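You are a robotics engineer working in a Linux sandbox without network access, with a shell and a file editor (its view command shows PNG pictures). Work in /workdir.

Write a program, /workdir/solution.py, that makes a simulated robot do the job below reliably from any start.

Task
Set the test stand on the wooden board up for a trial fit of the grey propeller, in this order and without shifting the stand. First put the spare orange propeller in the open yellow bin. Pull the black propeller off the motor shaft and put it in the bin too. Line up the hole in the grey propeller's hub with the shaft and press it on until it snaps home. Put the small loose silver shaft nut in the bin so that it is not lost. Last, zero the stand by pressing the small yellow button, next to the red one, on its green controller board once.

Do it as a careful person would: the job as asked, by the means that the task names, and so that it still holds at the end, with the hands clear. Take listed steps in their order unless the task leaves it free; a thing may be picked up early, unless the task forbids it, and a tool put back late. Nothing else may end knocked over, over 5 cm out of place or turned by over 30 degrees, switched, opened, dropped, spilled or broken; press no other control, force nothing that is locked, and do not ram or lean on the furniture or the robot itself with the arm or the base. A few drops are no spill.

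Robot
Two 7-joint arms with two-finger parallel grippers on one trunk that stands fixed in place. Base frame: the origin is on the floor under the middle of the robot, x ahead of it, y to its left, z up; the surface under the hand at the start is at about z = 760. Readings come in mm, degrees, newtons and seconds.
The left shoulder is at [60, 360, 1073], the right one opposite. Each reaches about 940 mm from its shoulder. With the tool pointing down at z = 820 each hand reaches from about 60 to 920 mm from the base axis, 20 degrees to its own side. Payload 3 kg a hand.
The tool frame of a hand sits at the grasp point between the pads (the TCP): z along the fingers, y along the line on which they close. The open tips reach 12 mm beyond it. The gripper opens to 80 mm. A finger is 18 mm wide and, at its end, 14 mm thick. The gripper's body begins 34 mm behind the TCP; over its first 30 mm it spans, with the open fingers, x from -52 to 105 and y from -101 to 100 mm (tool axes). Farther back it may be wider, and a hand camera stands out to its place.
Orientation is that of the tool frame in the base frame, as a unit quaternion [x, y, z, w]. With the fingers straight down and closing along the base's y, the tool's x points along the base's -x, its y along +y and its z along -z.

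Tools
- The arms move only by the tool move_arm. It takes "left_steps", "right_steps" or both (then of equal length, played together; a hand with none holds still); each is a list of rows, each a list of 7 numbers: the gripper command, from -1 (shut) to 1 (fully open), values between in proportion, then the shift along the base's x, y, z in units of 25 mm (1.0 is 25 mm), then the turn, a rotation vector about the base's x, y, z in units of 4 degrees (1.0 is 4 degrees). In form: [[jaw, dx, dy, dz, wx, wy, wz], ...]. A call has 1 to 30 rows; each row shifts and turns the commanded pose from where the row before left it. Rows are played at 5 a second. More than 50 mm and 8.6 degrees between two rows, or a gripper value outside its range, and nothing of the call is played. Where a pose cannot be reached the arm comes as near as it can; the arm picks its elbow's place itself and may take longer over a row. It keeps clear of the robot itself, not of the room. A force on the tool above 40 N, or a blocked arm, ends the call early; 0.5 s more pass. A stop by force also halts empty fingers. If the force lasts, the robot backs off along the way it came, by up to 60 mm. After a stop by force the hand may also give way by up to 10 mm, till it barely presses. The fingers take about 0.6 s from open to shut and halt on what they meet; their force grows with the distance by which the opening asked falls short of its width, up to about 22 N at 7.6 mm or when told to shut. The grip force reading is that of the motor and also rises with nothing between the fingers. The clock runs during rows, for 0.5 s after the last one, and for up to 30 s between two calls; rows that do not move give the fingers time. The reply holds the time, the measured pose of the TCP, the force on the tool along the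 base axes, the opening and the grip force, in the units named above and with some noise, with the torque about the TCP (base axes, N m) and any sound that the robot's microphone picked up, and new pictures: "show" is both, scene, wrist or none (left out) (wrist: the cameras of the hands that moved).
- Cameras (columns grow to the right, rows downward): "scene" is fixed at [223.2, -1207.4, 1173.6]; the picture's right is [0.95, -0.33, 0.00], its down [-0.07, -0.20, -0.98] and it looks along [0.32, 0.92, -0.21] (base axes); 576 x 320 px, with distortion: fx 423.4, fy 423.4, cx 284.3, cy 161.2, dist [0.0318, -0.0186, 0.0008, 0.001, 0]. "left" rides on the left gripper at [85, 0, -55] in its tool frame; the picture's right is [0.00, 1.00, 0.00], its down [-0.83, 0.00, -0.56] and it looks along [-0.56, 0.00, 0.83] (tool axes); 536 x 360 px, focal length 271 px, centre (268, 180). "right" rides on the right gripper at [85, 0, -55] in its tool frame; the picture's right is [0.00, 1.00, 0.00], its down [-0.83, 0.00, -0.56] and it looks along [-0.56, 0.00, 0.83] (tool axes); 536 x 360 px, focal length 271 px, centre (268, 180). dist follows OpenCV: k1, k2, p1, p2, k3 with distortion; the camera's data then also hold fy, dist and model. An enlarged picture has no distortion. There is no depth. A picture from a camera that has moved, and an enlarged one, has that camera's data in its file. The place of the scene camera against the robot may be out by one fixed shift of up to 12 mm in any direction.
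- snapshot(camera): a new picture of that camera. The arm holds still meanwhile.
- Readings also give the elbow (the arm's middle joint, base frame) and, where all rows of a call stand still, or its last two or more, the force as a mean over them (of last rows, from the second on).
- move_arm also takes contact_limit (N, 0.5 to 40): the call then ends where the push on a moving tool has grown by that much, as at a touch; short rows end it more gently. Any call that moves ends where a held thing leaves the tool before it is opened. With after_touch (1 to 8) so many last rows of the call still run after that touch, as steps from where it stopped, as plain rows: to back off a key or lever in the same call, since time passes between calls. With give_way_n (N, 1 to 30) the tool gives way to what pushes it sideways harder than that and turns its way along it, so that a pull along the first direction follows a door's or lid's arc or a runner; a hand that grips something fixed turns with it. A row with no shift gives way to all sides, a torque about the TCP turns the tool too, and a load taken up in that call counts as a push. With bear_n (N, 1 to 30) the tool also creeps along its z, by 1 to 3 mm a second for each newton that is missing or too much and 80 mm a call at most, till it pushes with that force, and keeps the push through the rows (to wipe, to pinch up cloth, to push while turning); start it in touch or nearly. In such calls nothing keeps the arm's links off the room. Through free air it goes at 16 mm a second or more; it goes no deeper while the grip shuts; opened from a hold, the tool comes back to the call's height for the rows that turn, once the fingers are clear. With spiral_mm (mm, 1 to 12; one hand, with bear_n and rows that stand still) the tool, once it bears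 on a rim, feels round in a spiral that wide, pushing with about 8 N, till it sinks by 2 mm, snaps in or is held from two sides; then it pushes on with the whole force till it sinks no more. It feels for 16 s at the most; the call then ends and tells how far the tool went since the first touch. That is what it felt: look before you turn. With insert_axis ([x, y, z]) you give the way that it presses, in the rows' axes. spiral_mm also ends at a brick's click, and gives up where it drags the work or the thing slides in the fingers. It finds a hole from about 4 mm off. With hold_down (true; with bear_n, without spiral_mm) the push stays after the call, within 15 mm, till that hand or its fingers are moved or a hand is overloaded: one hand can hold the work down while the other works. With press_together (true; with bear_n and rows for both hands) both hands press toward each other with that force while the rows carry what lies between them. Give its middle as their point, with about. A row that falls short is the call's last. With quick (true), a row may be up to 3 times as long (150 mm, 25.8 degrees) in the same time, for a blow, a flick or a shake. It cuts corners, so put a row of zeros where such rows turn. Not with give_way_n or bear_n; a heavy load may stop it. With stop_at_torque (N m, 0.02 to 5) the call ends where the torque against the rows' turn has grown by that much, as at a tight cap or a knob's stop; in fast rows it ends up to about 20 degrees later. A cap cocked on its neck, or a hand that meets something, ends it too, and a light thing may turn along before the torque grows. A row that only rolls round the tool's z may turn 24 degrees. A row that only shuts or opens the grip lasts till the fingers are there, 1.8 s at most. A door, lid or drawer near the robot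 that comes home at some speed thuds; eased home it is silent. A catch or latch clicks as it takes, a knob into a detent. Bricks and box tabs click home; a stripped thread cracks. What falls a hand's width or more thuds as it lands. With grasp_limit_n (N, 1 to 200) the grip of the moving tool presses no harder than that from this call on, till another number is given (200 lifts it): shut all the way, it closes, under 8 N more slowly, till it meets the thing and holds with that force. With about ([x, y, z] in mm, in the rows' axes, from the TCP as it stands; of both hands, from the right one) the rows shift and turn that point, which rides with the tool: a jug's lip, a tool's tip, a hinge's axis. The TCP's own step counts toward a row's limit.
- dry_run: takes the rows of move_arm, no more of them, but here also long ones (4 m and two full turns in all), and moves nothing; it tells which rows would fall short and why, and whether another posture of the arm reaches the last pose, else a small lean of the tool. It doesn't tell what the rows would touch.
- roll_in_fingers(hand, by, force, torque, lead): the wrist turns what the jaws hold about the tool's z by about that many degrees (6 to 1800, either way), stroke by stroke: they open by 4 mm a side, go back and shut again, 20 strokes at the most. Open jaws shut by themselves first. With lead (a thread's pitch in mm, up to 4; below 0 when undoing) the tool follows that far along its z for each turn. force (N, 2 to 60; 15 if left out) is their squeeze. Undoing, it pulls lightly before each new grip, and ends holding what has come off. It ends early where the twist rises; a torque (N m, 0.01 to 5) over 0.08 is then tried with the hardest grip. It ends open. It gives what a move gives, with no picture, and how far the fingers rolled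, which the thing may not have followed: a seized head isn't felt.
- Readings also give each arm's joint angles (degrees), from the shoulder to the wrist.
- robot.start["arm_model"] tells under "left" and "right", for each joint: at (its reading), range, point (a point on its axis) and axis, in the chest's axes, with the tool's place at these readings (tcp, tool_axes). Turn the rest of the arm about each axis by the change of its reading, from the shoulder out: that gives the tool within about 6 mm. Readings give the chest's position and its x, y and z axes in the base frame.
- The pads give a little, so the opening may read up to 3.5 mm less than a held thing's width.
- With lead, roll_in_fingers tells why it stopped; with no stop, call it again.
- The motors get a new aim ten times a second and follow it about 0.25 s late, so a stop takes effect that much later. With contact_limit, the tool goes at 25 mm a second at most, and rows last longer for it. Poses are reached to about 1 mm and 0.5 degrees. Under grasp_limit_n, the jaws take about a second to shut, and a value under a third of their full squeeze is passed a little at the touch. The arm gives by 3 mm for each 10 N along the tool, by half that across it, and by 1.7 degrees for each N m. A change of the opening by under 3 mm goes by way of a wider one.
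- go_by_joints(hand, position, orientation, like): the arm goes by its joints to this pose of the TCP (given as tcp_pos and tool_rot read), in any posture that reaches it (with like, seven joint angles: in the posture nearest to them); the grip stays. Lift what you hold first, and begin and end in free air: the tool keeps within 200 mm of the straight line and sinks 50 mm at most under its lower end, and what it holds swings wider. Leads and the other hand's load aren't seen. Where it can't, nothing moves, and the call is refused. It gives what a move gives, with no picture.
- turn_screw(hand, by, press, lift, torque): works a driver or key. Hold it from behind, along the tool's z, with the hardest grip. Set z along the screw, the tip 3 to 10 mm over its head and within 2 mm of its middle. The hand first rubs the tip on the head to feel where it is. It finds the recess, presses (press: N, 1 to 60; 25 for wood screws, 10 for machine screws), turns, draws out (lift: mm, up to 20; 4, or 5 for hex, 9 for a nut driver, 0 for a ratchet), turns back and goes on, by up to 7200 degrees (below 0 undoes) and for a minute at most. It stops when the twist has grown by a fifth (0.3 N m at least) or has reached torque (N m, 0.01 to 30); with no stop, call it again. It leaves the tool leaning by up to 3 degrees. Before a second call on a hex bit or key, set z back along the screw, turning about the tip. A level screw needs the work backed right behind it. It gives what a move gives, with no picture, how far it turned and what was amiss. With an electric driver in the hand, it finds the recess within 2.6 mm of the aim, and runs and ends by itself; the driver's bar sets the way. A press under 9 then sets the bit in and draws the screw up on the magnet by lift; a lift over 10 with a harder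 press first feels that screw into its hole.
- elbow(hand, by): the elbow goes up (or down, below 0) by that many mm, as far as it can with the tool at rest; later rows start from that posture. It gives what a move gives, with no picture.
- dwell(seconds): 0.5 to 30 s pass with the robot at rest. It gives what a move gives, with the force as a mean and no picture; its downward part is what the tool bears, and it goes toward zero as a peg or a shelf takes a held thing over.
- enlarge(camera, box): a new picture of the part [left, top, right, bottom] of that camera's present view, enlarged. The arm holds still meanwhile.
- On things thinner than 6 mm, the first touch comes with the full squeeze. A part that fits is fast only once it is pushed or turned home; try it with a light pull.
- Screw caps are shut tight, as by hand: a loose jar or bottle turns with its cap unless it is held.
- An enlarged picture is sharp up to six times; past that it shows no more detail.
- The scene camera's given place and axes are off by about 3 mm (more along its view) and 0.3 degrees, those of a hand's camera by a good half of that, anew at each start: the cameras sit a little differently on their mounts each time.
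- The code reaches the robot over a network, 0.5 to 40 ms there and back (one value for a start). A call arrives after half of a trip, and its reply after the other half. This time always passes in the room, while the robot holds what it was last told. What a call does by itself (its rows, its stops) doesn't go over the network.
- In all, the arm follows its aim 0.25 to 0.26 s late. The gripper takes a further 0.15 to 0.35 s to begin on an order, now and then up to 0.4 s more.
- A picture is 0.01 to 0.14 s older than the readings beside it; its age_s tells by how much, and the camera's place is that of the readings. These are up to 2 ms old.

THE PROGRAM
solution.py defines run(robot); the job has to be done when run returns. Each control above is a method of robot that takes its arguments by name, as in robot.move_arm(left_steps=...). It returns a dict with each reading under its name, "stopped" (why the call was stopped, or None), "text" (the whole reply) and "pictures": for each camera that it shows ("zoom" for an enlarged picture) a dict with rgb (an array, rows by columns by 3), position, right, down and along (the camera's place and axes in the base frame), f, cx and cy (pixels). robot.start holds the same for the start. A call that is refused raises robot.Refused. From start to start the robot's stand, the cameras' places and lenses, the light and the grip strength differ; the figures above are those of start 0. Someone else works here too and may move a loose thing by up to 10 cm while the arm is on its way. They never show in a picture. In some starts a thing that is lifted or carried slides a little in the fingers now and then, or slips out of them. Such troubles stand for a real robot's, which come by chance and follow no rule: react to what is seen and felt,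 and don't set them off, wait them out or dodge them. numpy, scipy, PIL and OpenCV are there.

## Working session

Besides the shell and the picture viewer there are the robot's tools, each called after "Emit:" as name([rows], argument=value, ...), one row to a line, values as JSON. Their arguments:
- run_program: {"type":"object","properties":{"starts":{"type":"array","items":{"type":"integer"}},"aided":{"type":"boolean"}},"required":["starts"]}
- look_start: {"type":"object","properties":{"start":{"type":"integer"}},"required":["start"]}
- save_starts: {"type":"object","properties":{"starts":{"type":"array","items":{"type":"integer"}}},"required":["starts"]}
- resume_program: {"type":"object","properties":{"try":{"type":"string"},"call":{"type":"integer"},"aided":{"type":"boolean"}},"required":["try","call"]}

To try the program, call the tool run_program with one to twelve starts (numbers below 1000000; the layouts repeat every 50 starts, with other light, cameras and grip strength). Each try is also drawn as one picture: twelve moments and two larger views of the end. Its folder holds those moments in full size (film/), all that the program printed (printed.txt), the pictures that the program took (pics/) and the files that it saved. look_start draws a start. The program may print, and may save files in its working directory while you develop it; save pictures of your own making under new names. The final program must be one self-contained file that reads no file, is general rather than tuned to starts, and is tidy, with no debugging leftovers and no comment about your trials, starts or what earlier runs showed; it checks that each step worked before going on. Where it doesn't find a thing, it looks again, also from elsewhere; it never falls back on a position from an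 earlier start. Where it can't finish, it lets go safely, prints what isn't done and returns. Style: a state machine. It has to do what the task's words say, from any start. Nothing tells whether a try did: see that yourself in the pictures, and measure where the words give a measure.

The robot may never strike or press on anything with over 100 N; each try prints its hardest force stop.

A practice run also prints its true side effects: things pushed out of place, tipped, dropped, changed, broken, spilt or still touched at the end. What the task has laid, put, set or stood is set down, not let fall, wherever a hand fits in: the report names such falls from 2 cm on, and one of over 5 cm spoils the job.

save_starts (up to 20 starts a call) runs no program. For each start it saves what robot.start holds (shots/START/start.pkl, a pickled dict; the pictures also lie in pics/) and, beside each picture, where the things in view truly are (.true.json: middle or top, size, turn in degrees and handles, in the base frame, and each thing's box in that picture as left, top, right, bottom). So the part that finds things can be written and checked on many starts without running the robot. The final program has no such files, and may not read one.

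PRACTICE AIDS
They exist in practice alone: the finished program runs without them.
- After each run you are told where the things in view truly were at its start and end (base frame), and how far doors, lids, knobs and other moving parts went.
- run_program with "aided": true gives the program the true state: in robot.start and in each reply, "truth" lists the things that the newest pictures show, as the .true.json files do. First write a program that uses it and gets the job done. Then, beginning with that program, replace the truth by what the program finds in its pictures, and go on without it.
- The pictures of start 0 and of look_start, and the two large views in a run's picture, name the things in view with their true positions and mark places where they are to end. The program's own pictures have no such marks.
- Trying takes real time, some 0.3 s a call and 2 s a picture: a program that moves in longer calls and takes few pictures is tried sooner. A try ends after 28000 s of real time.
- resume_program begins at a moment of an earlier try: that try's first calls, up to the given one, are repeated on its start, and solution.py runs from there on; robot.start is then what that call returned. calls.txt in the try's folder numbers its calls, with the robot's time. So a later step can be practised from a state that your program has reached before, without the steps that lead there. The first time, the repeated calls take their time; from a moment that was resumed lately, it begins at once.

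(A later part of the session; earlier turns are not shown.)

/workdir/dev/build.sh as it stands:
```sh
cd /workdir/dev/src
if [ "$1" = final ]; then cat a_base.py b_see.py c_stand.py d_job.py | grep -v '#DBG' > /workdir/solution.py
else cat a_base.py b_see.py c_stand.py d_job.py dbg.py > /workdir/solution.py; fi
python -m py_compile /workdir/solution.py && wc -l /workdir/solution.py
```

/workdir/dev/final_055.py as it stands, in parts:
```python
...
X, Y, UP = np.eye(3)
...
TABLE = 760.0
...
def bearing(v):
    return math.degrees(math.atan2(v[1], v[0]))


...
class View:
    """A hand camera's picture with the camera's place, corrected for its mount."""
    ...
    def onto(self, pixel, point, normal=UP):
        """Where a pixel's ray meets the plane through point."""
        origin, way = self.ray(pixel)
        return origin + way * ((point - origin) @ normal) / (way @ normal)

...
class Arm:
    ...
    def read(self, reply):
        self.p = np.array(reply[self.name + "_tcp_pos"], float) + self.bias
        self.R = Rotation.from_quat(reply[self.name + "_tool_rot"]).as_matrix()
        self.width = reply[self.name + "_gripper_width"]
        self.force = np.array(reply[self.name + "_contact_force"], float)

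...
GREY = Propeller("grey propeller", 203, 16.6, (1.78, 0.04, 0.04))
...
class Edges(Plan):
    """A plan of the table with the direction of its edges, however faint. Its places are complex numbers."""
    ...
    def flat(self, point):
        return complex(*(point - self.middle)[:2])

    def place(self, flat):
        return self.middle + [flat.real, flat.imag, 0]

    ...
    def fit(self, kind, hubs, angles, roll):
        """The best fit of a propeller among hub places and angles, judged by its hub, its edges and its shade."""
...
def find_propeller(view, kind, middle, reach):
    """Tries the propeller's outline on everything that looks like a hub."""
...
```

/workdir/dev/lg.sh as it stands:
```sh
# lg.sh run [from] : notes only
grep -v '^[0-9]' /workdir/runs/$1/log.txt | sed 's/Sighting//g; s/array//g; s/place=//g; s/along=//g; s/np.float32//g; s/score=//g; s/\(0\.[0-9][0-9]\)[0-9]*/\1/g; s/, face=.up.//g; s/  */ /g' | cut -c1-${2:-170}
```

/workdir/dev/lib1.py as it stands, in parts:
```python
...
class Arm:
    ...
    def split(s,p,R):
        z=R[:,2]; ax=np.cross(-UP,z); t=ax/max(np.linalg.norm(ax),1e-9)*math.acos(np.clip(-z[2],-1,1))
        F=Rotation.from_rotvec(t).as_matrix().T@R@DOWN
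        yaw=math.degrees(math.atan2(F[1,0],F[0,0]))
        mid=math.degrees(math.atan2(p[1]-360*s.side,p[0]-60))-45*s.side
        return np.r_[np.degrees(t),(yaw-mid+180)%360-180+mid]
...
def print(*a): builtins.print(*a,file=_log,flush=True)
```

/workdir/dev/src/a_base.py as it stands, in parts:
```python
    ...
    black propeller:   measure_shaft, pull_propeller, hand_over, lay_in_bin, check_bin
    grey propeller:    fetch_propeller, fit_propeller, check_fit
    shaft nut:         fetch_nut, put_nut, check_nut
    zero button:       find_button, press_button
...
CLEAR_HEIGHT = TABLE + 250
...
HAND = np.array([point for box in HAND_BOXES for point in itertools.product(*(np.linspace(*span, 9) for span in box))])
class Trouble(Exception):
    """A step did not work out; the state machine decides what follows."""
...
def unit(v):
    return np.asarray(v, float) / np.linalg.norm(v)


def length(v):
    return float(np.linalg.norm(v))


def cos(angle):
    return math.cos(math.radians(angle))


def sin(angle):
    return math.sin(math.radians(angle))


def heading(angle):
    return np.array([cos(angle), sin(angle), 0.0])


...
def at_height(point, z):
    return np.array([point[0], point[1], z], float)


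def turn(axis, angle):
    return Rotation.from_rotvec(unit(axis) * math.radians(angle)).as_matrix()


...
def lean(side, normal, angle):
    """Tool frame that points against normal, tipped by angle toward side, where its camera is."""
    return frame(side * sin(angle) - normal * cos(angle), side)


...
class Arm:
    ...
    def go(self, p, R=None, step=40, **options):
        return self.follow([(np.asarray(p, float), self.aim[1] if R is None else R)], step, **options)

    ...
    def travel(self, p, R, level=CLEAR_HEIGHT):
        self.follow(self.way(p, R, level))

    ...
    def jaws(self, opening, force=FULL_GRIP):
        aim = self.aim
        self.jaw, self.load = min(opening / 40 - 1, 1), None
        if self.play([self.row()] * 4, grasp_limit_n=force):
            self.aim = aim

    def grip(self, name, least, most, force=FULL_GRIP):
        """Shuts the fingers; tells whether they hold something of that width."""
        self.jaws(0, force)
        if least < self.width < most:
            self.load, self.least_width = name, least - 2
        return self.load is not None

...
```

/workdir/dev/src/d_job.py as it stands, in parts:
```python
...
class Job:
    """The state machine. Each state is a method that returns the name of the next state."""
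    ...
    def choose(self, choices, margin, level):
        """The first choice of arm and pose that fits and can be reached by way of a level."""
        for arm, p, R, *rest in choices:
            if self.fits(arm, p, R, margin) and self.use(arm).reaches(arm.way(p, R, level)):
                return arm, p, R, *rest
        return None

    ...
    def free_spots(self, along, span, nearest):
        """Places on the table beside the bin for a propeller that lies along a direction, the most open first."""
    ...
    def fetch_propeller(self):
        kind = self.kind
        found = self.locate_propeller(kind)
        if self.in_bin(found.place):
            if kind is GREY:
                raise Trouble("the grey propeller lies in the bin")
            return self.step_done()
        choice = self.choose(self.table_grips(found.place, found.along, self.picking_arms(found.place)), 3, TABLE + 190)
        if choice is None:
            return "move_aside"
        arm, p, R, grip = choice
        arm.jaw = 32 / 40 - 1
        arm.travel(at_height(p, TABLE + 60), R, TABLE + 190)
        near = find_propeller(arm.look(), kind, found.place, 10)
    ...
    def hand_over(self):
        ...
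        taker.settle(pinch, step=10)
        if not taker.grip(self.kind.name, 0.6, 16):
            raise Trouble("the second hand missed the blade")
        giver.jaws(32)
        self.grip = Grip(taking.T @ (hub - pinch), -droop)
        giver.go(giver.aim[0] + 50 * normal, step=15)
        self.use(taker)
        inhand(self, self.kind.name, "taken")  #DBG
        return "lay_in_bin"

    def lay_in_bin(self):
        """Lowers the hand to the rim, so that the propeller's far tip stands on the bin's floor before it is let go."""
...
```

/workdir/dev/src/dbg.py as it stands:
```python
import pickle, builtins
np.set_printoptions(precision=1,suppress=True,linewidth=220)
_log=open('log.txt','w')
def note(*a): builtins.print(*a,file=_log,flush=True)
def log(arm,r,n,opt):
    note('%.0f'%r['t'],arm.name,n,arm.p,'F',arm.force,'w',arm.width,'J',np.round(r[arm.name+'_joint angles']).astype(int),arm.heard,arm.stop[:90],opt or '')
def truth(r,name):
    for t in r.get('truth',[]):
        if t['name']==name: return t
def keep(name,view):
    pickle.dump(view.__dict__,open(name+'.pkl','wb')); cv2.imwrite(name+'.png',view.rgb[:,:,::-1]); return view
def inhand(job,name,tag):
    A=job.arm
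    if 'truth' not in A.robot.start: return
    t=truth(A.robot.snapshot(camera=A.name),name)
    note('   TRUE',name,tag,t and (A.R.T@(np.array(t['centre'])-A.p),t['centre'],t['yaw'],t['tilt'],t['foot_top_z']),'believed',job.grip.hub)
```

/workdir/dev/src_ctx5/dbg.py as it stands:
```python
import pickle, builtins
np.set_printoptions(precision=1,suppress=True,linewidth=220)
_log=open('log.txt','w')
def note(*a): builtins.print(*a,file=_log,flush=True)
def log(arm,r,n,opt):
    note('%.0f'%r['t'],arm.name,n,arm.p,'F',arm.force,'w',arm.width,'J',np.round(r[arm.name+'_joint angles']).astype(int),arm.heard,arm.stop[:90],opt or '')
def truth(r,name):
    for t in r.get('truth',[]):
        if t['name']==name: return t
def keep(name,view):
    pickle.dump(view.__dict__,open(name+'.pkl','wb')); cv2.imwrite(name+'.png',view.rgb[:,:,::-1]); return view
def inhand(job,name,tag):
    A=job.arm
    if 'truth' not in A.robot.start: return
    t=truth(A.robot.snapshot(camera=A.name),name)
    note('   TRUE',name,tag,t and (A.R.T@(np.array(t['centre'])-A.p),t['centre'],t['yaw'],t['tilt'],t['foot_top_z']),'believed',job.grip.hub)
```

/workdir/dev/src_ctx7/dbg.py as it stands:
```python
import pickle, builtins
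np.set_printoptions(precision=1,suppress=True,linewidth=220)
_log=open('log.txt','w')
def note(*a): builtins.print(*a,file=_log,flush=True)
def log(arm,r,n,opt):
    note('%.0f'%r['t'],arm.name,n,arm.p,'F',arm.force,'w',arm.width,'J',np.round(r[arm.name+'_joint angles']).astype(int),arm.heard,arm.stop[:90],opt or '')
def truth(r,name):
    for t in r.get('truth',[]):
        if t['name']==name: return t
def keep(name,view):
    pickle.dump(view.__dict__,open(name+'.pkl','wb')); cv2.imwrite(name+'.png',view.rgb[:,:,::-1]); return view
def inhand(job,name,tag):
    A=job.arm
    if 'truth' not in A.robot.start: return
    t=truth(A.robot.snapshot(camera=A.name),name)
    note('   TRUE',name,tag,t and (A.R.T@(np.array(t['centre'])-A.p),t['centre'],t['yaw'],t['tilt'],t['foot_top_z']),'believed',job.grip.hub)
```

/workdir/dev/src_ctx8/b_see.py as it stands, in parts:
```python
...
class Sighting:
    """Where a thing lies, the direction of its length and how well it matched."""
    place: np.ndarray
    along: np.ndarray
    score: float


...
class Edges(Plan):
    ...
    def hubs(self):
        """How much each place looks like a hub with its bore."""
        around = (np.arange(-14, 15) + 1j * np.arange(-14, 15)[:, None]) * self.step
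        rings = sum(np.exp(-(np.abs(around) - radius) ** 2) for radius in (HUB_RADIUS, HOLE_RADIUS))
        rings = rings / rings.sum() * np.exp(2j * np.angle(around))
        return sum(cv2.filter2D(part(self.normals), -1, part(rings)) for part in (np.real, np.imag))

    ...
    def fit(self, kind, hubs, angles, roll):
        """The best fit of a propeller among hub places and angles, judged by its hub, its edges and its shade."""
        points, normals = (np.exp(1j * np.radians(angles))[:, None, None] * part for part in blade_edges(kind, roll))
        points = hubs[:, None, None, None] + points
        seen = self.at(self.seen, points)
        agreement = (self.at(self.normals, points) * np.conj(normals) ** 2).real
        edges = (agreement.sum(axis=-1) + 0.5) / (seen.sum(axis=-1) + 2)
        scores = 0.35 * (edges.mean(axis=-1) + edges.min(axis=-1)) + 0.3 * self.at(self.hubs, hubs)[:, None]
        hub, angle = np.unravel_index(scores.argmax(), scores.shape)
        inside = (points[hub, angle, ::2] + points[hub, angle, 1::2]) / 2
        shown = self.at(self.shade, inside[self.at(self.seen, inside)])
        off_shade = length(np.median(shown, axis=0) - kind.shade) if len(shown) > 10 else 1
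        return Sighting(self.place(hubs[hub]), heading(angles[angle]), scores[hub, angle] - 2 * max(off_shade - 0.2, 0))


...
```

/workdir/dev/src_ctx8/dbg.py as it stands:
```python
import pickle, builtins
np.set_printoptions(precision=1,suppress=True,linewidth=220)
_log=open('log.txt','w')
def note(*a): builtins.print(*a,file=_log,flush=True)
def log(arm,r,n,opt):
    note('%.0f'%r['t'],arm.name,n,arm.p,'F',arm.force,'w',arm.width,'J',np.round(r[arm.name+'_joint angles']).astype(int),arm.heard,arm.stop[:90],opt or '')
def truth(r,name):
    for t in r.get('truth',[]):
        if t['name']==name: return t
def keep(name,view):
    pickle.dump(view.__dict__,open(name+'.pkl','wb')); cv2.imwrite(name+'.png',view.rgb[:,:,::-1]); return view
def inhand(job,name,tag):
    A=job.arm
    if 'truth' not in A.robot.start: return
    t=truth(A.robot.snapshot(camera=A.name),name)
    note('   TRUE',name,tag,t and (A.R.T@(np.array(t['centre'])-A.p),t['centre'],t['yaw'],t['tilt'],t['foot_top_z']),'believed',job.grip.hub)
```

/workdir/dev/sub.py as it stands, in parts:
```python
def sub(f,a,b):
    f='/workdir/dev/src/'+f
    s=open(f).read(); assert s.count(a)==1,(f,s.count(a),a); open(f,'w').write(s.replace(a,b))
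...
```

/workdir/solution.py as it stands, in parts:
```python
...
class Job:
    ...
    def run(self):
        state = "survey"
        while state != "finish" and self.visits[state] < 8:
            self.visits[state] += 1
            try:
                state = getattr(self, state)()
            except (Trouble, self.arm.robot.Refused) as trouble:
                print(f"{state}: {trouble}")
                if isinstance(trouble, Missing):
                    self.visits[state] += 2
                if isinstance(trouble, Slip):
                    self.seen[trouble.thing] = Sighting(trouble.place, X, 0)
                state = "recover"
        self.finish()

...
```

View /workdir/dev/m1.png

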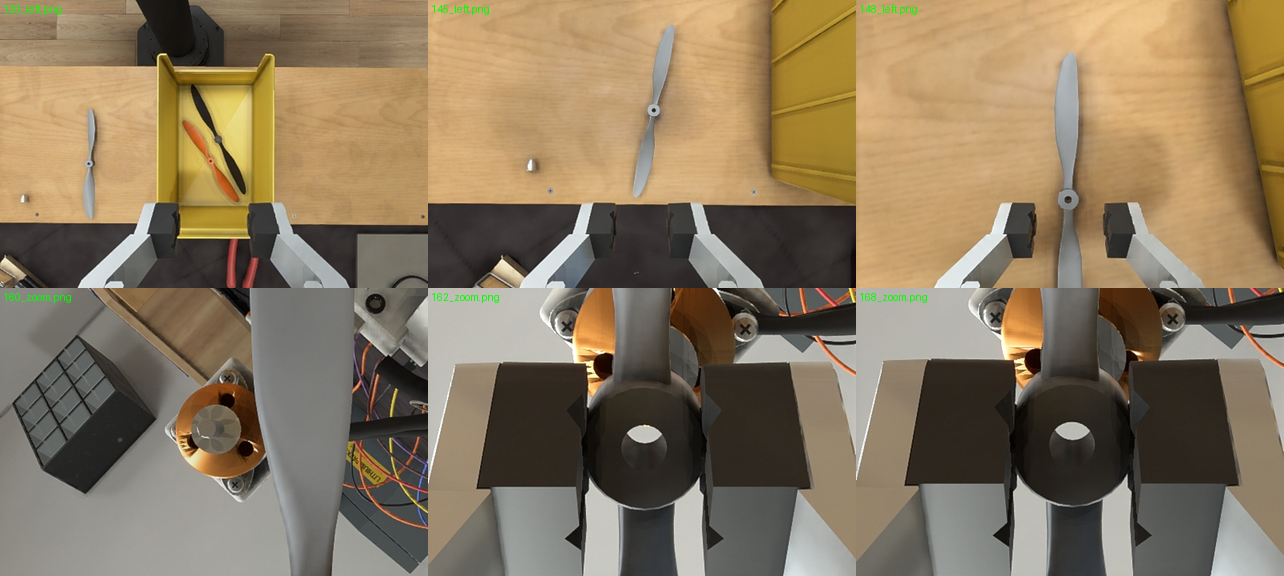

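```bash
cd /workdir; bash dev/build.sh; sed -i 's/self.visits\[state\] < 8/self.visits[state] < 3/' solution.py; grep -n "visits\[state\] <" solution.py
```

```text
1588 /workdir/solution.py
932:        while state != "finish" and self.visits[state] < 3:
```

Emit:
run_program(starts=[126], aided=true)

```text
start 126: the program ran to its end; ended at 297 s after 187 calls; force stops 0; side effects: none; picture: runs/056_start126/film.png
truly, at the start (base frame, mm): orange propeller middle [500.0, -270.0, 765.0], turned -90.0 degrees; parts bin middle [500.0, 180.0, 822.0], turned -90.0 degrees; motor bell middle [777.0, -113.0, 874.0], turned to 0.0 degrees (shut 0.0, open 360.0); black propeller middle [761.0, -97.0, 874.0], turned -134.0 degrees; spinner nut middle [593.0, -170.0, 765.0], turned -90.0 degrees; pliers middle [735.0, 217.0, 768.0], turned -8.0 degrees; plug adapter middle [731.0, 346.0, 764.0], turned -75.0 degrees; grey propeller middle [530.0, -50.0, 765.0], turned 0.0 degrees; sleeved power module middle [874.0, -38.0, 773.0], turned 161.0 degrees; motor wire middle [880.0, -72.0, 796.0]; motor wire middle [880.0, -68.0, 792.0]; module plug middle [833.0, -81.0, 773.0], turned 106.0 degrees; motor wire middle [883.0, -76.0, 796.0]; module lead middle [857.0, -71.0, 774.0]; taped harness middle [881.0, -90.0, 794.0]; silicone soldering mat middle [944.0, 210.0, 761.0], turned -93.0 degrees
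truly, at the end (base frame, mm): orange propeller middle [491.0, 150.0, 769.0], turned 18.0 degrees; parts bin middle [503.0, 180.0, 822.0], turned -90.0 degrees; motor bell middle [777.0, -113.0, 874.0], turned to 1.6 degrees (shut 0.0, open 360.0); black propeller middle [494.0, 183.0, 769.0], turned 158.0 degrees; spinner nut middle [502.0, 241.0, 769.0], turned 180.0 degrees; zero button middle [860.0, -233.0, 785.0], slid to -0.0 (shut 0.0, open 1.0); marker pen middle [410.0, -450.0, 769.0], turned -90.0 degrees; 4 mm hex key middle [680.0, -465.0, 762.0], turned -70.0 degrees; solder reel middle [705.0, 635.0, 779.0], turned -90.0 degrees; small battery middle [735.0, -580.0, 778.0], turned 178.0 degrees; cell key middle [719.0, -712.0, 783.0], slid to -0.0 (shut 0.0, open 2.0); cell checker middle [732.0, -711.0, 773.0], turned -82.0 degrees
truly, parts that move: motor bell turns from 0 (shut) to 360 (open) degrees: 0 at the start, -0.4 to 1.6 on the way, 1.6 at the end; cell key slides from 0 (shut) to 2 (open) mm: -0 at the start, -0 to -0 on the way, -0 at the end; zero button slides from 0 (shut) to 1 (open) mm: -0 at the start, -0 to -0 on the way, -0 at the end; record button slides from 0 (shut) to 1 (open) mm: -0 at the start, -0 to -0 on the way, -0 at the end
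lay_in_bin: the orange propeller slipped out of the fingers
All steps are done.
```

```bash
cd /workdir; bash dev/lg.sh 056_start126 | grep -A2 -E "shaft|motor|flange|held hub|inserted" | head -40; cat > dev/t_resume.py <<'E'


class Shim:
    def __init__(self, robot):
        self.r = robot
        self.Refused = robot.Refused
        robot.move_arm(left_steps=[[1,0,0,0,0,0,0]]*5, right_steps=[[1,0,0,0,0,0,0]]*5)
        a = robot.snapshot(camera='left'); b = robot.snapshot(camera='right')
        self.start = dict(b); self.start['pictures'] = {**a['pictures'], **b['pictures']}
    def __getattr__(self, k): return getattr(self.r, k)

def run(robot):
    job = Job(Shim(robot))
    job.undone = ['grey']; job.on_shaft = None
    job.blade = unit(BLADE)
    job.run()
E
```

```text
motor (([761.6, -97.9, 874. ]), ([-0.7, 0.7, 0. ]), 0.75)
>>>> fetch_propeller
close look (([ 499.4, -270.3, 766. ]), ([0., 1., 0.]), np.float64(0.78))
--
>>>> measure_shaft
shaft [-0.7 -0.7 1.1] [0.5 0.5 0.7]
>>>> pull_propeller
shaft [0.2 0.2 0.1]
 TRUE black propeller pulled (([-3.4, 1. , 5.4]), [739.0, -76.0, 875.0], -134.0, 90, [798.0, 953.0]) believed [-3.4 0. 5.2]
>>>> hand_over
--
flange [-0.5 -0.6 -0.3]
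face [0.1 0.1 0.6] 0.56 0.61
held hub [-0.2 0.1 0. ] 0.75 0.56
 TRUE grey propeller before fit (([-5.2, 1.1, 9.9]), [739.0, -76.0, 875.0], 47.0, 91, [795.0, 955.0]) believed [-5.3 0.1 10.6]
inserted 0.70
>>>> check_fit
>>>> fetch_nut
```

```bash
cd /workdir; bash dev/build.sh; sed -i 's/self.visits\[state\] < 8/self.visits[state] < 1 + (state == "survey")/' solution.py; cat dev/t_resume.py >> solution.py; echo 'BLADE=np.array([0.5,0.5,0.72])' >> solution.py
```

```text
1588 /workdir/solution.py
```

Emit:
resume_program(try="055_start126", call=115, aided=true)

```text
start 126: the program crashed; ended at 203 s after 3 calls; force stops 0; side effects: none; picture: runs/057_start126/film.png
truly, at the start (base frame, mm): orange propeller middle [500.0, -270.0, 765.0], turned -90.0 degrees; parts bin middle [500.0, 180.0, 822.0], turned -90.0 degrees; motor bell middle [777.0, -113.0, 874.0], turned to 0.0 degrees (shut 0.0, open 360.0); black propeller middle [761.0, -97.0, 874.0], turned -134.0 degrees; spinner nut middle [593.0, -170.0, 765.0], turned -90.0 degrees; pliers middle [735.0, 217.0, 768.0], turned -8.0 degrees; plug adapter middle [731.0, 346.0, 764.0], turned -75.0 degrees; grey propeller middle [530.0, -50.0, 765.0], turned 0.0 degrees; sleeved power module middle [874.0, -38.0, 773.0], turned 161.0 degrees; motor wire middle [880.0, -72.0, 796.0]; motor wire middle [880.0, -68.0, 792.0]; module plug middle [833.0, -81.0, 773.0], turned 106.0 degrees; motor wire middle [883.0, -76.0, 796.0]; module lead middle [857.0, -71.0, 774.0]; taped harness middle [881.0, -90.0, 794.0]; silicone soldering mat middle [944.0, 210.0, 761.0], turned -93.0 degrees
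truly, at the end (base frame, mm): parts bin middle [496.0, 178.0, 822.0], turned -90.0 degrees; motor bell middle [777.0, -113.0, 874.0], turned to -0.3 degrees (shut 0.0, open 360.0); spinner nut middle [593.0, -170.0, 765.0], turned -90.0 degrees; marker pen middle [410.0, -450.0, 769.0], turned -90.0 degrees; 4 mm hex key middle [680.0, -465.0, 762.0], turned -70.0 degrees; solder reel middle [705.0, 635.0, 779.0], turned -90.0 degrees; small battery middle [735.0, -580.0, 778.0], turned 178.0 degrees; cell key middle [719.0, -712.0, 783.0], slid to -0.0 (shut 0.0, open 2.0); cell checker middle [732.0, -711.0, 773.0], turned -82.0 degrees
truly, parts that move: motor bell turns from 0 (shut) to 360 (open) degrees: 0 at the start, -0.3 to 0 on the way, -0.3 at the end; cell key slides from 0 (shut) to 2 (open) mm: -0 at the start, -0 to -0 on the way, -0 at the end
Traceback (most recent call last):
  File "solution.py", line 1601, in run
    job = Job(Shim(robot))
  File "solution.py", line 918, in __init__
    self.arms = Arm(robot, "left"), Arm(robot, "right")
                ~~~^^^^^^^^^^^^^^^
  File "solution.py", line 209, in __init__
    self.read(robot.start)
    ~~~~~~~~~^^^^^^^^^^^^^
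  File "solution.py", line 217, in read
    self.p = np.array(reply[self.name + "_tcp_pos"], float) + self.bias
                      ~~~~~^^^^^^^^^^^^^^^^^^^^^^^^
KeyError: 'left_tcp_pos'
```

```bash
cd /workdir; d=$(ls runs | tail -1); echo $d; bash dev/lg.sh $d | tail -40; grep spiral runs/$d/log.txt | cut -c1-200
```

```text
057_start126
```

```bash
cd /workdir; sed -i "s/        robot.move_arm(left_steps=\[\[1,0/        m = robot.move_arm(left_steps=[[1,0/; s/self.start = dict(b);/self.start = {**a, **b, **m};/" dev/t_resume.py; bash dev/build.sh; sed -i 's/self.visits\[state\] < 8/self.visits[state] < 1 + (state == "survey")/' solution.py; cat dev/t_resume.py >> solution.py; echo 'BLADE=np.array([0.5,0.5,0.72])' >> solution.py
```

```text
1588 /workdir/solution.py
```

Emit:
resume_program(try="055_start126", call=115, aided=true)

```text
start 126: the program ran to its end; ended at 296 s after 62 calls; force stops 0; side effects: none; picture: runs/058_start126/film.png
truly, at the start (base frame, mm): orange propeller middle [500.0, -270.0, 765.0], turned -90.0 degrees; parts bin middle [500.0, 180.0, 822.0], turned -90.0 degrees; motor bell middle [777.0, -113.0, 874.0], turned to 0.0 degrees (shut 0.0, open 360.0); black propeller middle [761.0, -97.0, 874.0], turned -134.0 degrees; spinner nut middle [593.0, -170.0, 765.0], turned -90.0 degrees; pliers middle [735.0, 217.0, 768.0], turned -8.0 degrees; plug adapter middle [731.0, 346.0, 764.0], turned -75.0 degrees; grey propeller middle [530.0, -50.0, 765.0], turned 0.0 degrees; sleeved power module middle [874.0, -38.0, 773.0], turned 161.0 degrees; motor wire middle [880.0, -72.0, 796.0]; motor wire middle [880.0, -68.0, 792.0]; module plug middle [833.0, -81.0, 773.0], turned 106.0 degrees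; motor wire middle [883.0, -76.0, 796.0]; module lead middle [857.0, -71.0, 774.0]; taped harness middle [881.0, -90.0, 794.0]; silicone soldering mat middle [944.0, 210.0, 761.0], turned -93.0 degrees
truly, at the end (base frame, mm): parts bin middle [496.0, 178.0, 822.0], turned -90.0 degrees; motor bell middle [777.0, -113.0, 874.0], turned to -0.3 degrees (shut 0.0, open 360.0); spinner nut middle [593.0, -170.0, 765.0], turned -90.0 degrees; marker pen middle [410.0, -450.0, 769.0], turned -90.0 degrees; 4 mm hex key middle [680.0, -465.0, 762.0], turned -70.0 degrees; solder reel middle [705.0, 635.0, 779.0], turned -90.0 degrees; small battery middle [735.0, -580.0, 778.0], turned 178.0 degrees; cell key middle [719.0, -712.0, 783.0], slid to -0.0 (shut 0.0, open 2.0); cell checker middle [732.0, -711.0, 773.0], turned -82.0 degrees
truly, parts that move: motor bell turns from 0 (shut) to 360 (open) degrees: 0 at the start, -0.3 to 0 on the way, -0.3 at the end; cell key slides from 0 (shut) to 2 (open) mm: -0 at the start, -0 to -0 on the way, -0 at the end
All steps are done.
```

```bash
cd /workdir; d=$(ls runs | tail -1); echo $d; bash dev/lg.sh $d | tail -32; grep spiral runs/$d/log.txt | cut -c1-160
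```

```text
058_start126
>>>> survey
parked left [ 458.5 539.8 1080.4]
parked right [ 459.3 -539.7 1079.2]
speck [ 597. -171. 765.] 0.45 0.66 16
parked right [ 459.1 -539.7 1078.8]
{'grey propeller': (([531.8, -49.2, 766. ]), ([-1. , 0.1, 0. ]), np.float64(0.72)), 'shaft nut': (([ 592.8, -170.4, 766. ]), ([-1., 0., 0.]), np.float64(0.66)), 'orange p
bin (([494.5, 177.5, 760. ]), ([1., 0., 0.]), 0.96)
parked left [ 458.4 540.1 1080.8]
motor (([761.2, -98.1, 874. ]), ([-0.7, 0.7, 0. ]), 0.73)
>>>> fetch_propeller
parked right [ 459.8 -539.7 1079.2]
close look (([531.2, -49.2, 766. ]), ([-1., 0., 0.]), np.float64(0.82))
near (([531.1, -48.9, 766. ]), ([-1., 0., 0.]), np.float64(0.77))
 TRUE grey propeller picked (([-7.3, -0.1, 9.1]), [533.0, -49.0, 765.0], -3.0, 0, [760.0, 769.0]) believed [-6. -0. 10.6]
>>>> fit_propeller
flange [-0.6 -0.6 1. ]
face [-0. 0. 0.5] 0.55 0.67
held hub [-0.2 -0. 0. ] 0.5 0.55
 TRUE grey propeller before fit (([-6.8, 1.2, 9.8]), [740.0, -77.0, 875.0], 46.0, 90, [796.0, 954.0]) believed [-6.2 -0. 10.5]
inserted 0.25
>>>> check_fit
parked left [ 458.2 540.2 1080.6]
284 left 5 [751.6 -88.4 875.7] F [-1.2  0.8  0.4] w 13.2 J [ -2  66  50  78  61  13 -70] heard: snap stopped in row 5 (left hand): it sank and bears again, or i
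```

```bash
cd /workdir; cat > dev/flip1.py <<'E'
import sys, json, glob
exec(open('/workdir/dev/final_055.py').read())
def load(f):
    j=json.load(open(f[:-4]+'.json')); j=j.get('camera',j)
    pic=dict(j); pic['rgb']=cv2.imread(f)[:,:,::-1]
    return View(pic,np.zeros(3))
def rolls(view,kind,found):
    plan=Edges(view,found.place,kind.span/2+20,0.7)
    shifts=(np.arange(-3,4)+1j*np.arange(-3,4)[:,None]).ravel()*plan.step
    return [round(float(plan.fit(kind,plan.flat(found.place)+shifts,bearing(found.along)+np.arange(-2,2.1,0.5),r).score),2) for r in (0,180,35,-35,145,-145,70,-70)]
if __name__=='__main__':
  for f in sys.argv[1:]:
    v=load(f); mid=v.onto(v.centre,UP*TABLE)
    s=find_propeller(v,GREY,mid,200)
    print(f[-28:], s and (s.place.round(0),round(bearing(s.along)),rolls(v,GREY,s)))
E
head -c 600 runs/055_start126/pics/145_left.json; echo; python3 dev/flip1.py runs/055_start126/pics/{120,123,127,145,148,195,198,246,249,287,290,334,337}_left.png
```

```text
{"position": [569.1, -42.7, 1014.1], "right": [-0.0065, 1.0, -0.006], "down": [1.0, 0.0065, -0.0062], "along": [-0.0062, -0.006, -1.0], "f": 270.8, "cx": 268.0, "cy": 180.0, "age_s": 0.023}
5_start126/pics/120_left.png None
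5_start126/pics/123_left.png (array([528., -51., 766.]), 0, [0.82, 0.69, 0.72, 0.7, 0.66, 0.67, 0.69, 0.66])
5_start126/pics/127_left.png (array([528., -51., 766.]), 0, [0.78, 0.63, 0.6, 0.65, 0.62, 0.5, 0.58, 0.61])
5_start126/pics/145_left.png (array([529., -31., 766.]), 170, [0.68, 0.81, 0.48, 0.48, 0.49, 0.48, 0.39, 0.4])
5_start126/pics/148_left.png (array([530., -30., 766.]), 170, [0.7, 0.77, 0.49, 0.48, 0.5, 0.5, 0.4, 0.42])
5_start126/pics/195_left.png (array([484., -60., 766.]), 0, [0.69, 0.82, 0.53, 0.51, 0.5, 0.53, 0.46, 0.41])
5_start126/pics/198_left.png (array([484., -60., 766.]), 0, [0.71, 0.79, 0.47, 0.52, 0.51, 0.5, 0.44, 0.42])
5_start126/pics/246_left.png (array([483., -61., 766.]), 0, [0.67, 0.8, 0.52, 0.49, 0.48, 0.52, 0.43, 0.4])
5_start126/pics/249_left.png (array([484., -61., 766.]), 0, [0.67, 0.77, 0.49, 0.51, 0.52, 0.5, 0.44, 0.41])
5_start126/pics/287_left.png (array([481., -62., 766.]), 0, [0.69, 0.82, 0.52, 0.51, 0.49, 0.52, 0.44, 0.42])
5_start126/pics/290_left.png (array([482., -61., 766.]), 0, [0.69, 0.8, 0.48, 0.52, 0.53, 0.51, 0.45, 0.42])
5_start126/pics/334_left.png (array([482., -60., 766.]), 0, [0.69, 0.82, 0.5, 0.51, 0.5, 0.51, 0.42, 0.41])
5_start126/pics/337_left.png (array([482., -60., 766.]), 0, [0.68, 0.77, 0.54, 0.52, 0.51, 0.53, 0.48, 0.41])
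```

```bash
cd /workdir; cat > dev/flip2.py <<'E'
exec(open('/workdir/dev/flip1.py').read().split("if __name__")[0])
from multiprocessing import Pool
def one(f):
    j=json.load(open(f[:-4]+'.json'))
    if j['along'][2]>-0.85 or not 990<j['position'][2]<1030: return
    v=load(f); mid=v.onto(v.centre,UP*TABLE)
    s=find_propeller(v,GREY,mid,60)
    if s: return f, rolls(v,GREY,s)
fs=[f for d in ('049','051','055') for f in sorted(glob.glob('runs/%s_*/pics/*_left.png'%d))]
with Pool(4) as P: res=[r for r in P.map(one,fs) if r]
print(len(res),np.sort([round(r[0]-r[1],2) for f,r in res]))
for roll in (45,50,55,60,65):
  for tau in (10,15,20,25):
    out=X; side=-1; droop=31.4
    along=side*np.cross(UP,out); across=out*sin(roll)-UP*cos(roll)
    R=turn(out,tau*side)@lean(along,-across,-droop)
    a=turn(out,tau*side)@along
    low=-(HAND@R.T)[:,2].min()+6
    pinch=low+5*R[2,2]
    print(roll,tau,'tcp',round(low),'far tip',round(pinch-187*a[2]),'centre',round(pinch-85*a[2]),'tilt',round(np.degrees(np.arccos(-R[2,2]))),'z',R[:,2].round(2),HAND[(HAND@R.T)[:,2].argmin()])
E
python3 dev/flip2.py
```

```text
44 [-0.13 -0.13 -0.13 -0.13 -0.13 -0.13 -0.13  0.11  0.12  0.12  0.12  0.12
  0.13  0.13  0.13  0.13  0.13  0.13  0.13  0.13  0.13  0.13  0.13  0.13
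  0.13  0.13  0.13  0.14  0.14  0.14  0.14  0.14  0.14  0.14  0.14  0.15
  0.15  0.15  0.15  0.15  0.15  0.16  0.16  0.17]
45 10 tcp 58 far tip 22 centre 40 tilt 47 z [ 0.6   0.41 -0.68] [ 22. 101. -34.]
45 15 tcp 54 far tip 2 centre 28 tilt 44 z [ 0.6   0.35 -0.72] [ 22. 101. -34.]
45 20 tcp 49 far tip -19 centre 16 tilt 42 z [ 0.6   0.28 -0.75] [ 22. 101. -34.]
45 25 tcp 45 far tip -38 centre 5 tilt 40 z [ 0.6   0.22 -0.77] [-22. 101. -34.]
50 10 tcp 65 far tip 29 centre 47 tilt 51 z [ 0.65  0.42 -0.63] [ 22. 101. -34.]
50 15 tcp 60 far tip 9 centre 35 tilt 48 z [ 0.65  0.36 -0.66] [ 22. 101. -34.]
50 20 tcp 56 far tip -12 centre 23 tilt 46 z [ 0.65  0.3  -0.69] [ 22. 101. -34.]
50 25 tcp 53 far tip -30 centre 13 tilt 44 z [ 0.65  0.24 -0.72] [-22. 101. -34.]
55 10 tcp 71 far tip 36 centre 54 tilt 55 z [ 0.7   0.43 -0.57] [ 22. 101. -34.]
55 15 tcp 67 far tip 15 centre 42 tilt 53 z [ 0.7   0.38 -0.61] [ 22. 101. -34.]
55 20 tcp 62 far tip -5 centre 30 tilt 50 z [ 0.7   0.32 -0.64] [-22. 101. -34.]
55 25 tcp 60 far tip -22 centre 21 tilt 48 z [ 0.7   0.27 -0.66] [-22. 101. -34.]
60 10 tcp 77 far tip 42 centre 60 tilt 59 z [ 0.74  0.44 -0.51] [ 22. 101. -34.]
60 15 tcp 73 far tip 21 centre 48 tilt 57 z [ 0.74  0.39 -0.55] [ 22. 101. -34.]
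60 20 tcp 70 far tip 3 centre 38 tilt 55 z [ 0.74  0.34 -0.58] [-22. 101. -34.]
60 25 tcp 67 far tip -15 centre 28 tilt 53 z [ 0.74  0.29 -0.61] [-22. 101. -34.]
65 10 tcp 83 far tip 48 centre 66 tilt 64 z [ 0.77  0.45 -0.45] [ 22. 101. -34.]
65 15 tcp 78 far tip 27 centre 54 tilt 61 z [ 0.77  0.41 -0.48] [-22. 101. -34.]
65 20 tcp 76 far tip 10 centre 45 tilt 59 z [ 0.77  0.37 -0.52] [-22. 101. -34.]
65 25 tcp 74 far tip -8 centre 35 tilt 57 z [ 0.77  0.32 -0.55] [-22. 101. -34.]
```

```bash
cd /workdir; python3 - <<'E'
exec(open('/workdir/dev/sub.py').read())
sub('b_see.py','''    """Where a thing lies, the direction of its length and how well it matched."""
    place: np.ndarray
    along: np.ndarray
    score: float
''','''    """Where a thing lies, the direction of its length, how well it matched and how it is rolled about its length."""
    place: np.ndarray
    along: np.ndarray
    score: float
    roll: float = 0
''')
sub('b_see.py','''        return Sighting(self.place(hubs[hub]), heading(angles[angle]), scores[hub, angle] - 2 * max(off_shade - 0.2, 0))
''','''        score = scores[hub, angle] - 2 * max(off_shade - 0.2, 0)
        return Sighting(self.place(hubs[hub]), heading(angles[angle]), score, roll)
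''')
sub('d_job.py','''        if kind is GREY:
            return "fit_propeller" if''','''        if kind is GREY and self.seen[kind.name].roll != 180:
            return "fit_propeller" if''')
sub('d_job.py','''        return "lay_in_bin"

    def lay_in_bin''','''        return "turn_over" if self.kind is GREY else "lay_in_bin"

    def turn_over(self):
        """Lays the grey propeller, found upside down, on its other face, with the hand rolled far to one side."""
        def poses(arm):
            for ahead in map(heading, (0, -30 * arm.side, -60 * arm.side)):
                along = np.cross(UP, ahead) * arm.side
                R = turn(ahead, 17 * arm.side) @ lean(along, UP * cos(55) - ahead * sin(55), self.grip.lean)
                for spot in self.free_spots(along, GREY.span, 160):
                    yield arm, at_height(spot - R @ self.grip.hub, TABLE + 6 - min(HAND @ R[2])), R, spot, along

        choice = self.choose(poses(self.arm), 10, CLEAR_HEIGHT)
        if choice is None:
            raise Trouble("there is no place to turn the grey propeller over")
        arm, p, R, spot, along = choice
        arm.travel(p + 50 * UP, R)
        arm.go(p, step=5, contact_limit=6)
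        inhand(self, GREY.name, "turned")  #DBG
        self.seen[GREY.name] = Sighting(spot, along, 0)
        arm.jaws(70)
        arm.go(arm.p + 50 * along, step=8)
        return "fetch_propeller"

    def lay_in_bin''')
sub('a_base.py','''    grey propeller:    fetch_propeller, fit_propeller, check_fit
''','''    grey propeller:    fetch_propeller, fit_propeller, check_fit (if upside down, first hand_over, turn_over)
''')
E
cat > dev/t_flip.py <<'E'


def run(robot):
    job = Job(robot)
    job.undone = ["black", "grey"]
    loc = Job.locate_propeller
    n = [0]
    def spy(self, kind):
        f = loc(self, kind)
        if kind is GREY:
            n[0] += 1
            print('look', n[0], f.place.round(), round(bearing(f.along)), 'roll', f.roll)
            if n[0] in FORCE and f.roll == 0: f.roll = 180
        return f
    Job.locate_propeller = spy
    job.run()
FORCE = (1,)
E
bash dev/build.sh; cat dev/t_flip.py >> solution.py
```

```text
1611 /workdir/solution.py
```

Emit:
run_program(starts=[116,109], aided=true)

```text
start 116: the program ran to its end; ended at 305 s after 181 calls; force stops 0; side effects: none; picture: runs/059_start116/film.png
truly, at the start (base frame, mm): orange propeller middle [550.0, -270.0, 765.0], turned -90.0 degrees; parts bin middle [550.0, 180.0, 822.0], turned -90.0 degrees; motor bell middle [827.0, -113.0, 874.0], turned to 0.0 degrees (shut 0.0, open 360.0); black propeller middle [811.0, -97.0, 874.0], turned -134.0 degrees; spinner nut middle [643.0, -170.0, 765.0], turned -90.0 degrees; pliers middle [785.0, 217.0, 768.0], turned -8.0 degrees; plug adapter middle [781.0, 347.0, 764.0], turned -75.0 degrees; marker pen middle [460.0, -450.0, 769.0], turned -90.0 degrees; grey propeller middle [580.0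, -50.0, 765.0], turned 0.0 degrees
truly, at the end (base frame, mm): orange propeller middle [522.0, -317.0, 765.0], turned -98.0 degrees; parts bin middle [550.0, 180.0, 822.0], turned -90.0 degrees; motor bell middle [827.0, -113.0, 874.0], turned to -0.5 degrees (shut 0.0, open 360.0); spinner nut middle [643.0, -170.0, 765.0], turned -90.0 degrees; marker pen middle [460.0, -450.0, 769.0], turned -90.0 degrees; 4 mm hex key middle [730.0, -465.0, 762.0], turned -70.0 degrees; solder reel middle [755.0, 635.0, 779.0], turned -90.0 degrees; small battery middle [785.0, -580.0, 778.0], turned 178.0 degrees
truly, parts that move: motor bell turns from 0 (shut) to 360 (open) degrees: 0 at the start, -0.8 to 0 on the way, -0.5 at the end; zero button slides from 0 (shut) to 1 (open) mm: -0 at the start, -0 to -0 on the way, -0 at the end
look 1 [579. -50. 766.] 0 roll 0
look 2 [523. -65. 766.] 83 roll 180
look 3 [528. -64. 766.] 92 roll 0
All steps are done.

start 109: the program ran to its end; ended at 234 s after 144 calls; force stops 0; side effects: none; picture: runs/059_start109/film.png
truly, at the start (base frame, mm): orange propeller middle [450.0, -220.0, 765.0], turned -90.0 degrees; parts bin middle [450.0, 230.0, 822.0], turned -90.0 degrees; motor bell middle [727.0, -63.0, 874.0], turned to 0.0 degrees (shut 0.0, open 360.0); black propeller middle [711.0, -47.0, 874.0], turned -134.0 degrees; spinner nut middle [543.0, -120.0, 765.0], turned -90.0 degrees; pliers middle [685.0, 267.0, 768.0], turned -8.0 degrees; big battery middle [730.0, -180.0, 781.0], turned 148.0 degrees; 4 mm hex key middle [630.0, -415.0, 762.0], turned -70.0 degrees; plug adapter middle [681.0, 396.0, 764.0], turned -75.0 degrees
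truly, at the end (base frame, mm): orange propeller middle [449.0, -220.0, 765.0], turned -91.0 degrees; parts bin middle [437.0, 225.0, 822.0], turned -87.0 degrees; motor bell middle [727.0, -64.0, 874.0], turned to -2.7 degrees (shut 0.0, open 360.0); marker pen middle [360.0, -400.0, 769.0], turned -90.0 degrees; 4 mm hex key middle [630.0, -415.0, 762.0], turned -70.0 degrees; small battery middle [685.0, -530.0, 778.0], turned 178.0 degrees; cell key middle [669.0, -662.0, 783.0], slid to -0.0 (shut 0.0, open 2.0); cell checker middle [682.0, -661.0, 773.0], turned -82.0 degrees; plug adapter middle [681.0, 396.0, 764.0], turned -75.0 degrees; battery lead middle [778.0, -556.0, 774.0]; battery lead middle [779.0, -549.0, 774.0]
truly, parts that move: motor bell turns from 0 (shut) to 360 (open) degrees: 0 at the start, -2.7 to 0 on the way, -2.7 at the end; cell key slides from 0 (shut) to 2 (open) mm: -0 at the start, -0 to -0 on the way, -0 at the end
look 1 [479.   1. 766.] 0 roll 0
turn_over: the grey propeller slipped out of the fingers
look 2 [ 452. -109.  766.] 63 roll 0
All steps are done.
```

```bash
cd /workdir; grep -n -A14 ">>>> lay_in_bin" runs/059_start109/log.txt | cut -c1-170 | head -16; echo ...; grep -B12 -A8 ">>>> turn_over" runs/059_start109/log.txt | cut -c1-190; echo; grep -A8 ">>>> turn_over" runs/059_start116/log.txt | cut -c1-190; grep "^bin (\|^bin S" runs/059_start109/log.txt | cut -c1-100
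```

```text
55:>>>> lay_in_bin
56-98 right 17 [ 371.1  199.2 1010.2] F [ 0.1 -1.1 -0.2] w 0.9 J [ 38  21  25 102 -10  60  43]   
57-bin misfit 0.026243849097867686 0.01366867140513942
58-102 right 21 [371.8 199.4 909.8] F [0.3 0.5 0.1] w 0.9 J [ 40  28  22 106 -14  48  46]   {'contact_limit': 8}
59-bin misfit 0.056314926189174414 0.02733734281027884
60-106 right 12 [372.  198.  856.2] F [ 0.3 -0.2  1.3] w 0.9 J [ 42  34  20 107 -17  42  48]   {'contact_limit': 8}
61-   TRUE black propeller down (array([-87.6,   0.5,  44.4]), [452.0, 234.0, 812.0], 175.0, 105, [714.0, 910.0]) believed [-79.6  -0.   50.2]
62-107 right 4 [371.9 198.1 856.2] F [-1.1 -0.8 -0.5] w 14.0 J [ 42  34  20 107 -17  42  48]   {'grasp_limit_n': 200}
63->>>> check_bin
64-109 right 6 [ 371.9  197.5 1078.7] F [-0.2  0.3 -1. ] w 14.0 J [38 17 25 97 -8 68 42]   
65-parked right [ 459.8 -540.3 1078.9]
66-115 left 11 [ 485.9  233.6 1065.9] F [-0.5 -0.7  0.2] w 31.4 J [  6   4   7 113   7  97  12]   
67-bin Sighting(place=array([448.1, 230.5, 760. ]), along=array([ 1., -0., -0.]), score=0.98, roll=0)
68->>>> fetch_propeller
69-118 left 12 [521.   -2.1 920.6] F [-0.5 -0.2  0.5] w 31.4 J [20 35 15 91 10 84 31]   
...
143 left 1 [428.2 -61.1 868. ] F [-0.5 -0.2 -0.8] w 13.2 J [ 12  22  33 132 111  28 -32]   
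   TRUE grey propeller giving (array([-4.7, -0.6, 11.3]), [433.0, -69.0, 860.0], 48.0, 45, [849.0, 871.0]) believed [-5.2  0.  10.9]
144 right 5 [ 375.2 -136.4  864.2] F [ 0.6 -0.4 -0.2] w 35.9 J [ 32   3 -13 157  86  52 -92]   
145 right 2 [ 376.  -135.1  863.7] F [ 0.1  0.1 -0.1] w 35.9 J [ 32   3 -13 156  86  52 -92]   
146 right 2 [ 376.1 -135.1  863.7] F [-0.1 -0.5  0.6] w 35.9 J [ 32   3 -13 156  86  52 -92]   
147 right 2 [ 376.9 -135.6  863.3] F [-0.4 -0.4 -0.1] w 35.9 J [ 32   3 -13 156  86  52 -92]   
149 right 4 [ 376.9 -135.6  863.3] F [ 0.  -0.6  0. ] w 3.1 J [ 32   4 -13 156  86  52 -91]   {'grasp_limit_n': 200}
151 left 4 [428.3 -61.  868.2] F [-0.3  0.   0. ] w 32.4 J [ 12  22  33 132 111  29 -33]   {'grasp_limit_n': 200}
152 left 5 [402.  -37.3 903.1] F [ 0.2 -0.1 -0.1] w 32.4 J [ 10  11  35 140 111  32 -28]   
154 left 5 [ 400.4  -36.3 1078.9] F [ 0.9  0.  -0.9] w 32.4 J [  9 -17  33 143  88  42  10]   
parked left [ 459.3  540.4 1080.3]
   TRUE grey propeller taken (array([-72.5,   2.1,  48.4]), [432.0, -68.0, 862.0], 49.0, 62, [850.0, 874.0]) believed [-73.    0.   49.5]
>>>> turn_over
162 right 25 [428.8 -88.8 967. ] F [-1.4  1.7  0.4] w 0.3 J [ -32  -36   83  150  148   14 -196] heard: thud stopped in row 23 (right hand): the held thing left the tool; the commanded pose 
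TROUBLE the grey propeller slipped out of the fingers
>>>> recover
164 right 4 [429.4 -90.7 967. ] F [-0.8 -0.4 -0.5] w 23.9 J [ -33  -36   83  150  148   14 -196]   {'grasp_limit_n': 200}
166 right 5 [412.5 -99.7 983.2] F [ 0.  -0.3 -0.9] w 23.9 J [ -24  -40   78  154  140   14 -185]   
167 right 3 [ 409.1 -100.6 1078.5] F [-0.6 -0.2 -0.4] w 23.9 J [  10  -31   45  156  101   -4 -157]   
parked right [ 460.5 -539.9 1078.9]
>>>> fetch_propeller

>>>> turn_over
167 right 25 [ 528.8 -145.6  874.3] F [ 0.5 -0.3  1.2] w 1.1 J [ 116   69  -76  146  150   48 -177]   
170 right 11 [ 528.8 -144.7  825.3] F [ 0.1 -0.5  1. ] w 1.1 J [ 113   74  -69  144  158   48 -179]   {'contact_limit': 6}
   TRUE grey propeller turned (array([-73.4,   0.3,  49.4]), [532.0, -61.0, 797.0], 90.0, 155, [759.0, 835.0]) believed [-73.    0.   49.5]
172 right 4 [ 528.8 -144.7  825.4] F [-0.5 -0.5 -0.2] w 70.3 J [ 113   74  -69  144  158   48 -179]   {'grasp_limit_n': 200}
174 right 8 [ 528.1 -195.4  825.4] F [1.1 0.1 0.3] w 70.3 J [ 110   74  -69  149  158   56 -183]   
>>>> fetch_propeller
176 right 7 [ 528.2 -193.7 1081. ] F [ 0.  -0.3 -0.1] w 70.3 J [ 126   69 -111  152  112   57 -161]   
parked right [ 460.1 -539.6 1079.5]
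--
>>>> turn_over
236 right 25 [ 527.1 -144.9  872.1] F [-0.4 -0.1 -0.3] w 0.9 J [ 116   69  -75  147  150   48 -178]   
238 right 11 [ 531.4 -143.9  826.7] F [ 0.7  0.  -0.9] w 0.9 J [ 113   73  -69  144  158   48 -180]   {'contact_limit': 6}
   TRUE grey propeller turned (array([-74.8,  -1. ,  48.3]), [534.0, -59.0, 800.0], -90.0, 25, [764.0, 836.0]) believed [-73.    0.   49.5]
240 right 4 [ 531.4 -143.9  826.7] F [-0.8  0.8  0. ] w 69.9 J [ 113   73  -69  144  158   48 -180]   {'grasp_limit_n': 200}
243 right 8 [ 530.6 -192.6  827.5] F [ 1.  -0.7 -0.4] w 69.9 J [ 110   74  -70  148  158   55 -183]   
>>>> fetch_propeller
245 right 7 [ 531.4 -193.7 1080.8] F [ 0.6 -0.5 -0.1] w 69.9 J [ 126   68 -111  151  112   56 -162]   
parked right [ 460.1 -539.9 1078.9]
bin Sighting(place=array([448.6, 231.5, 760. ]), along=array([ 1., -0., -0.]), score=0.9738253784179
bin Sighting(place=array([448.1, 230.5, 760. ]), along=array([ 1., -0., -0.]), score=0.98, roll=0)
```

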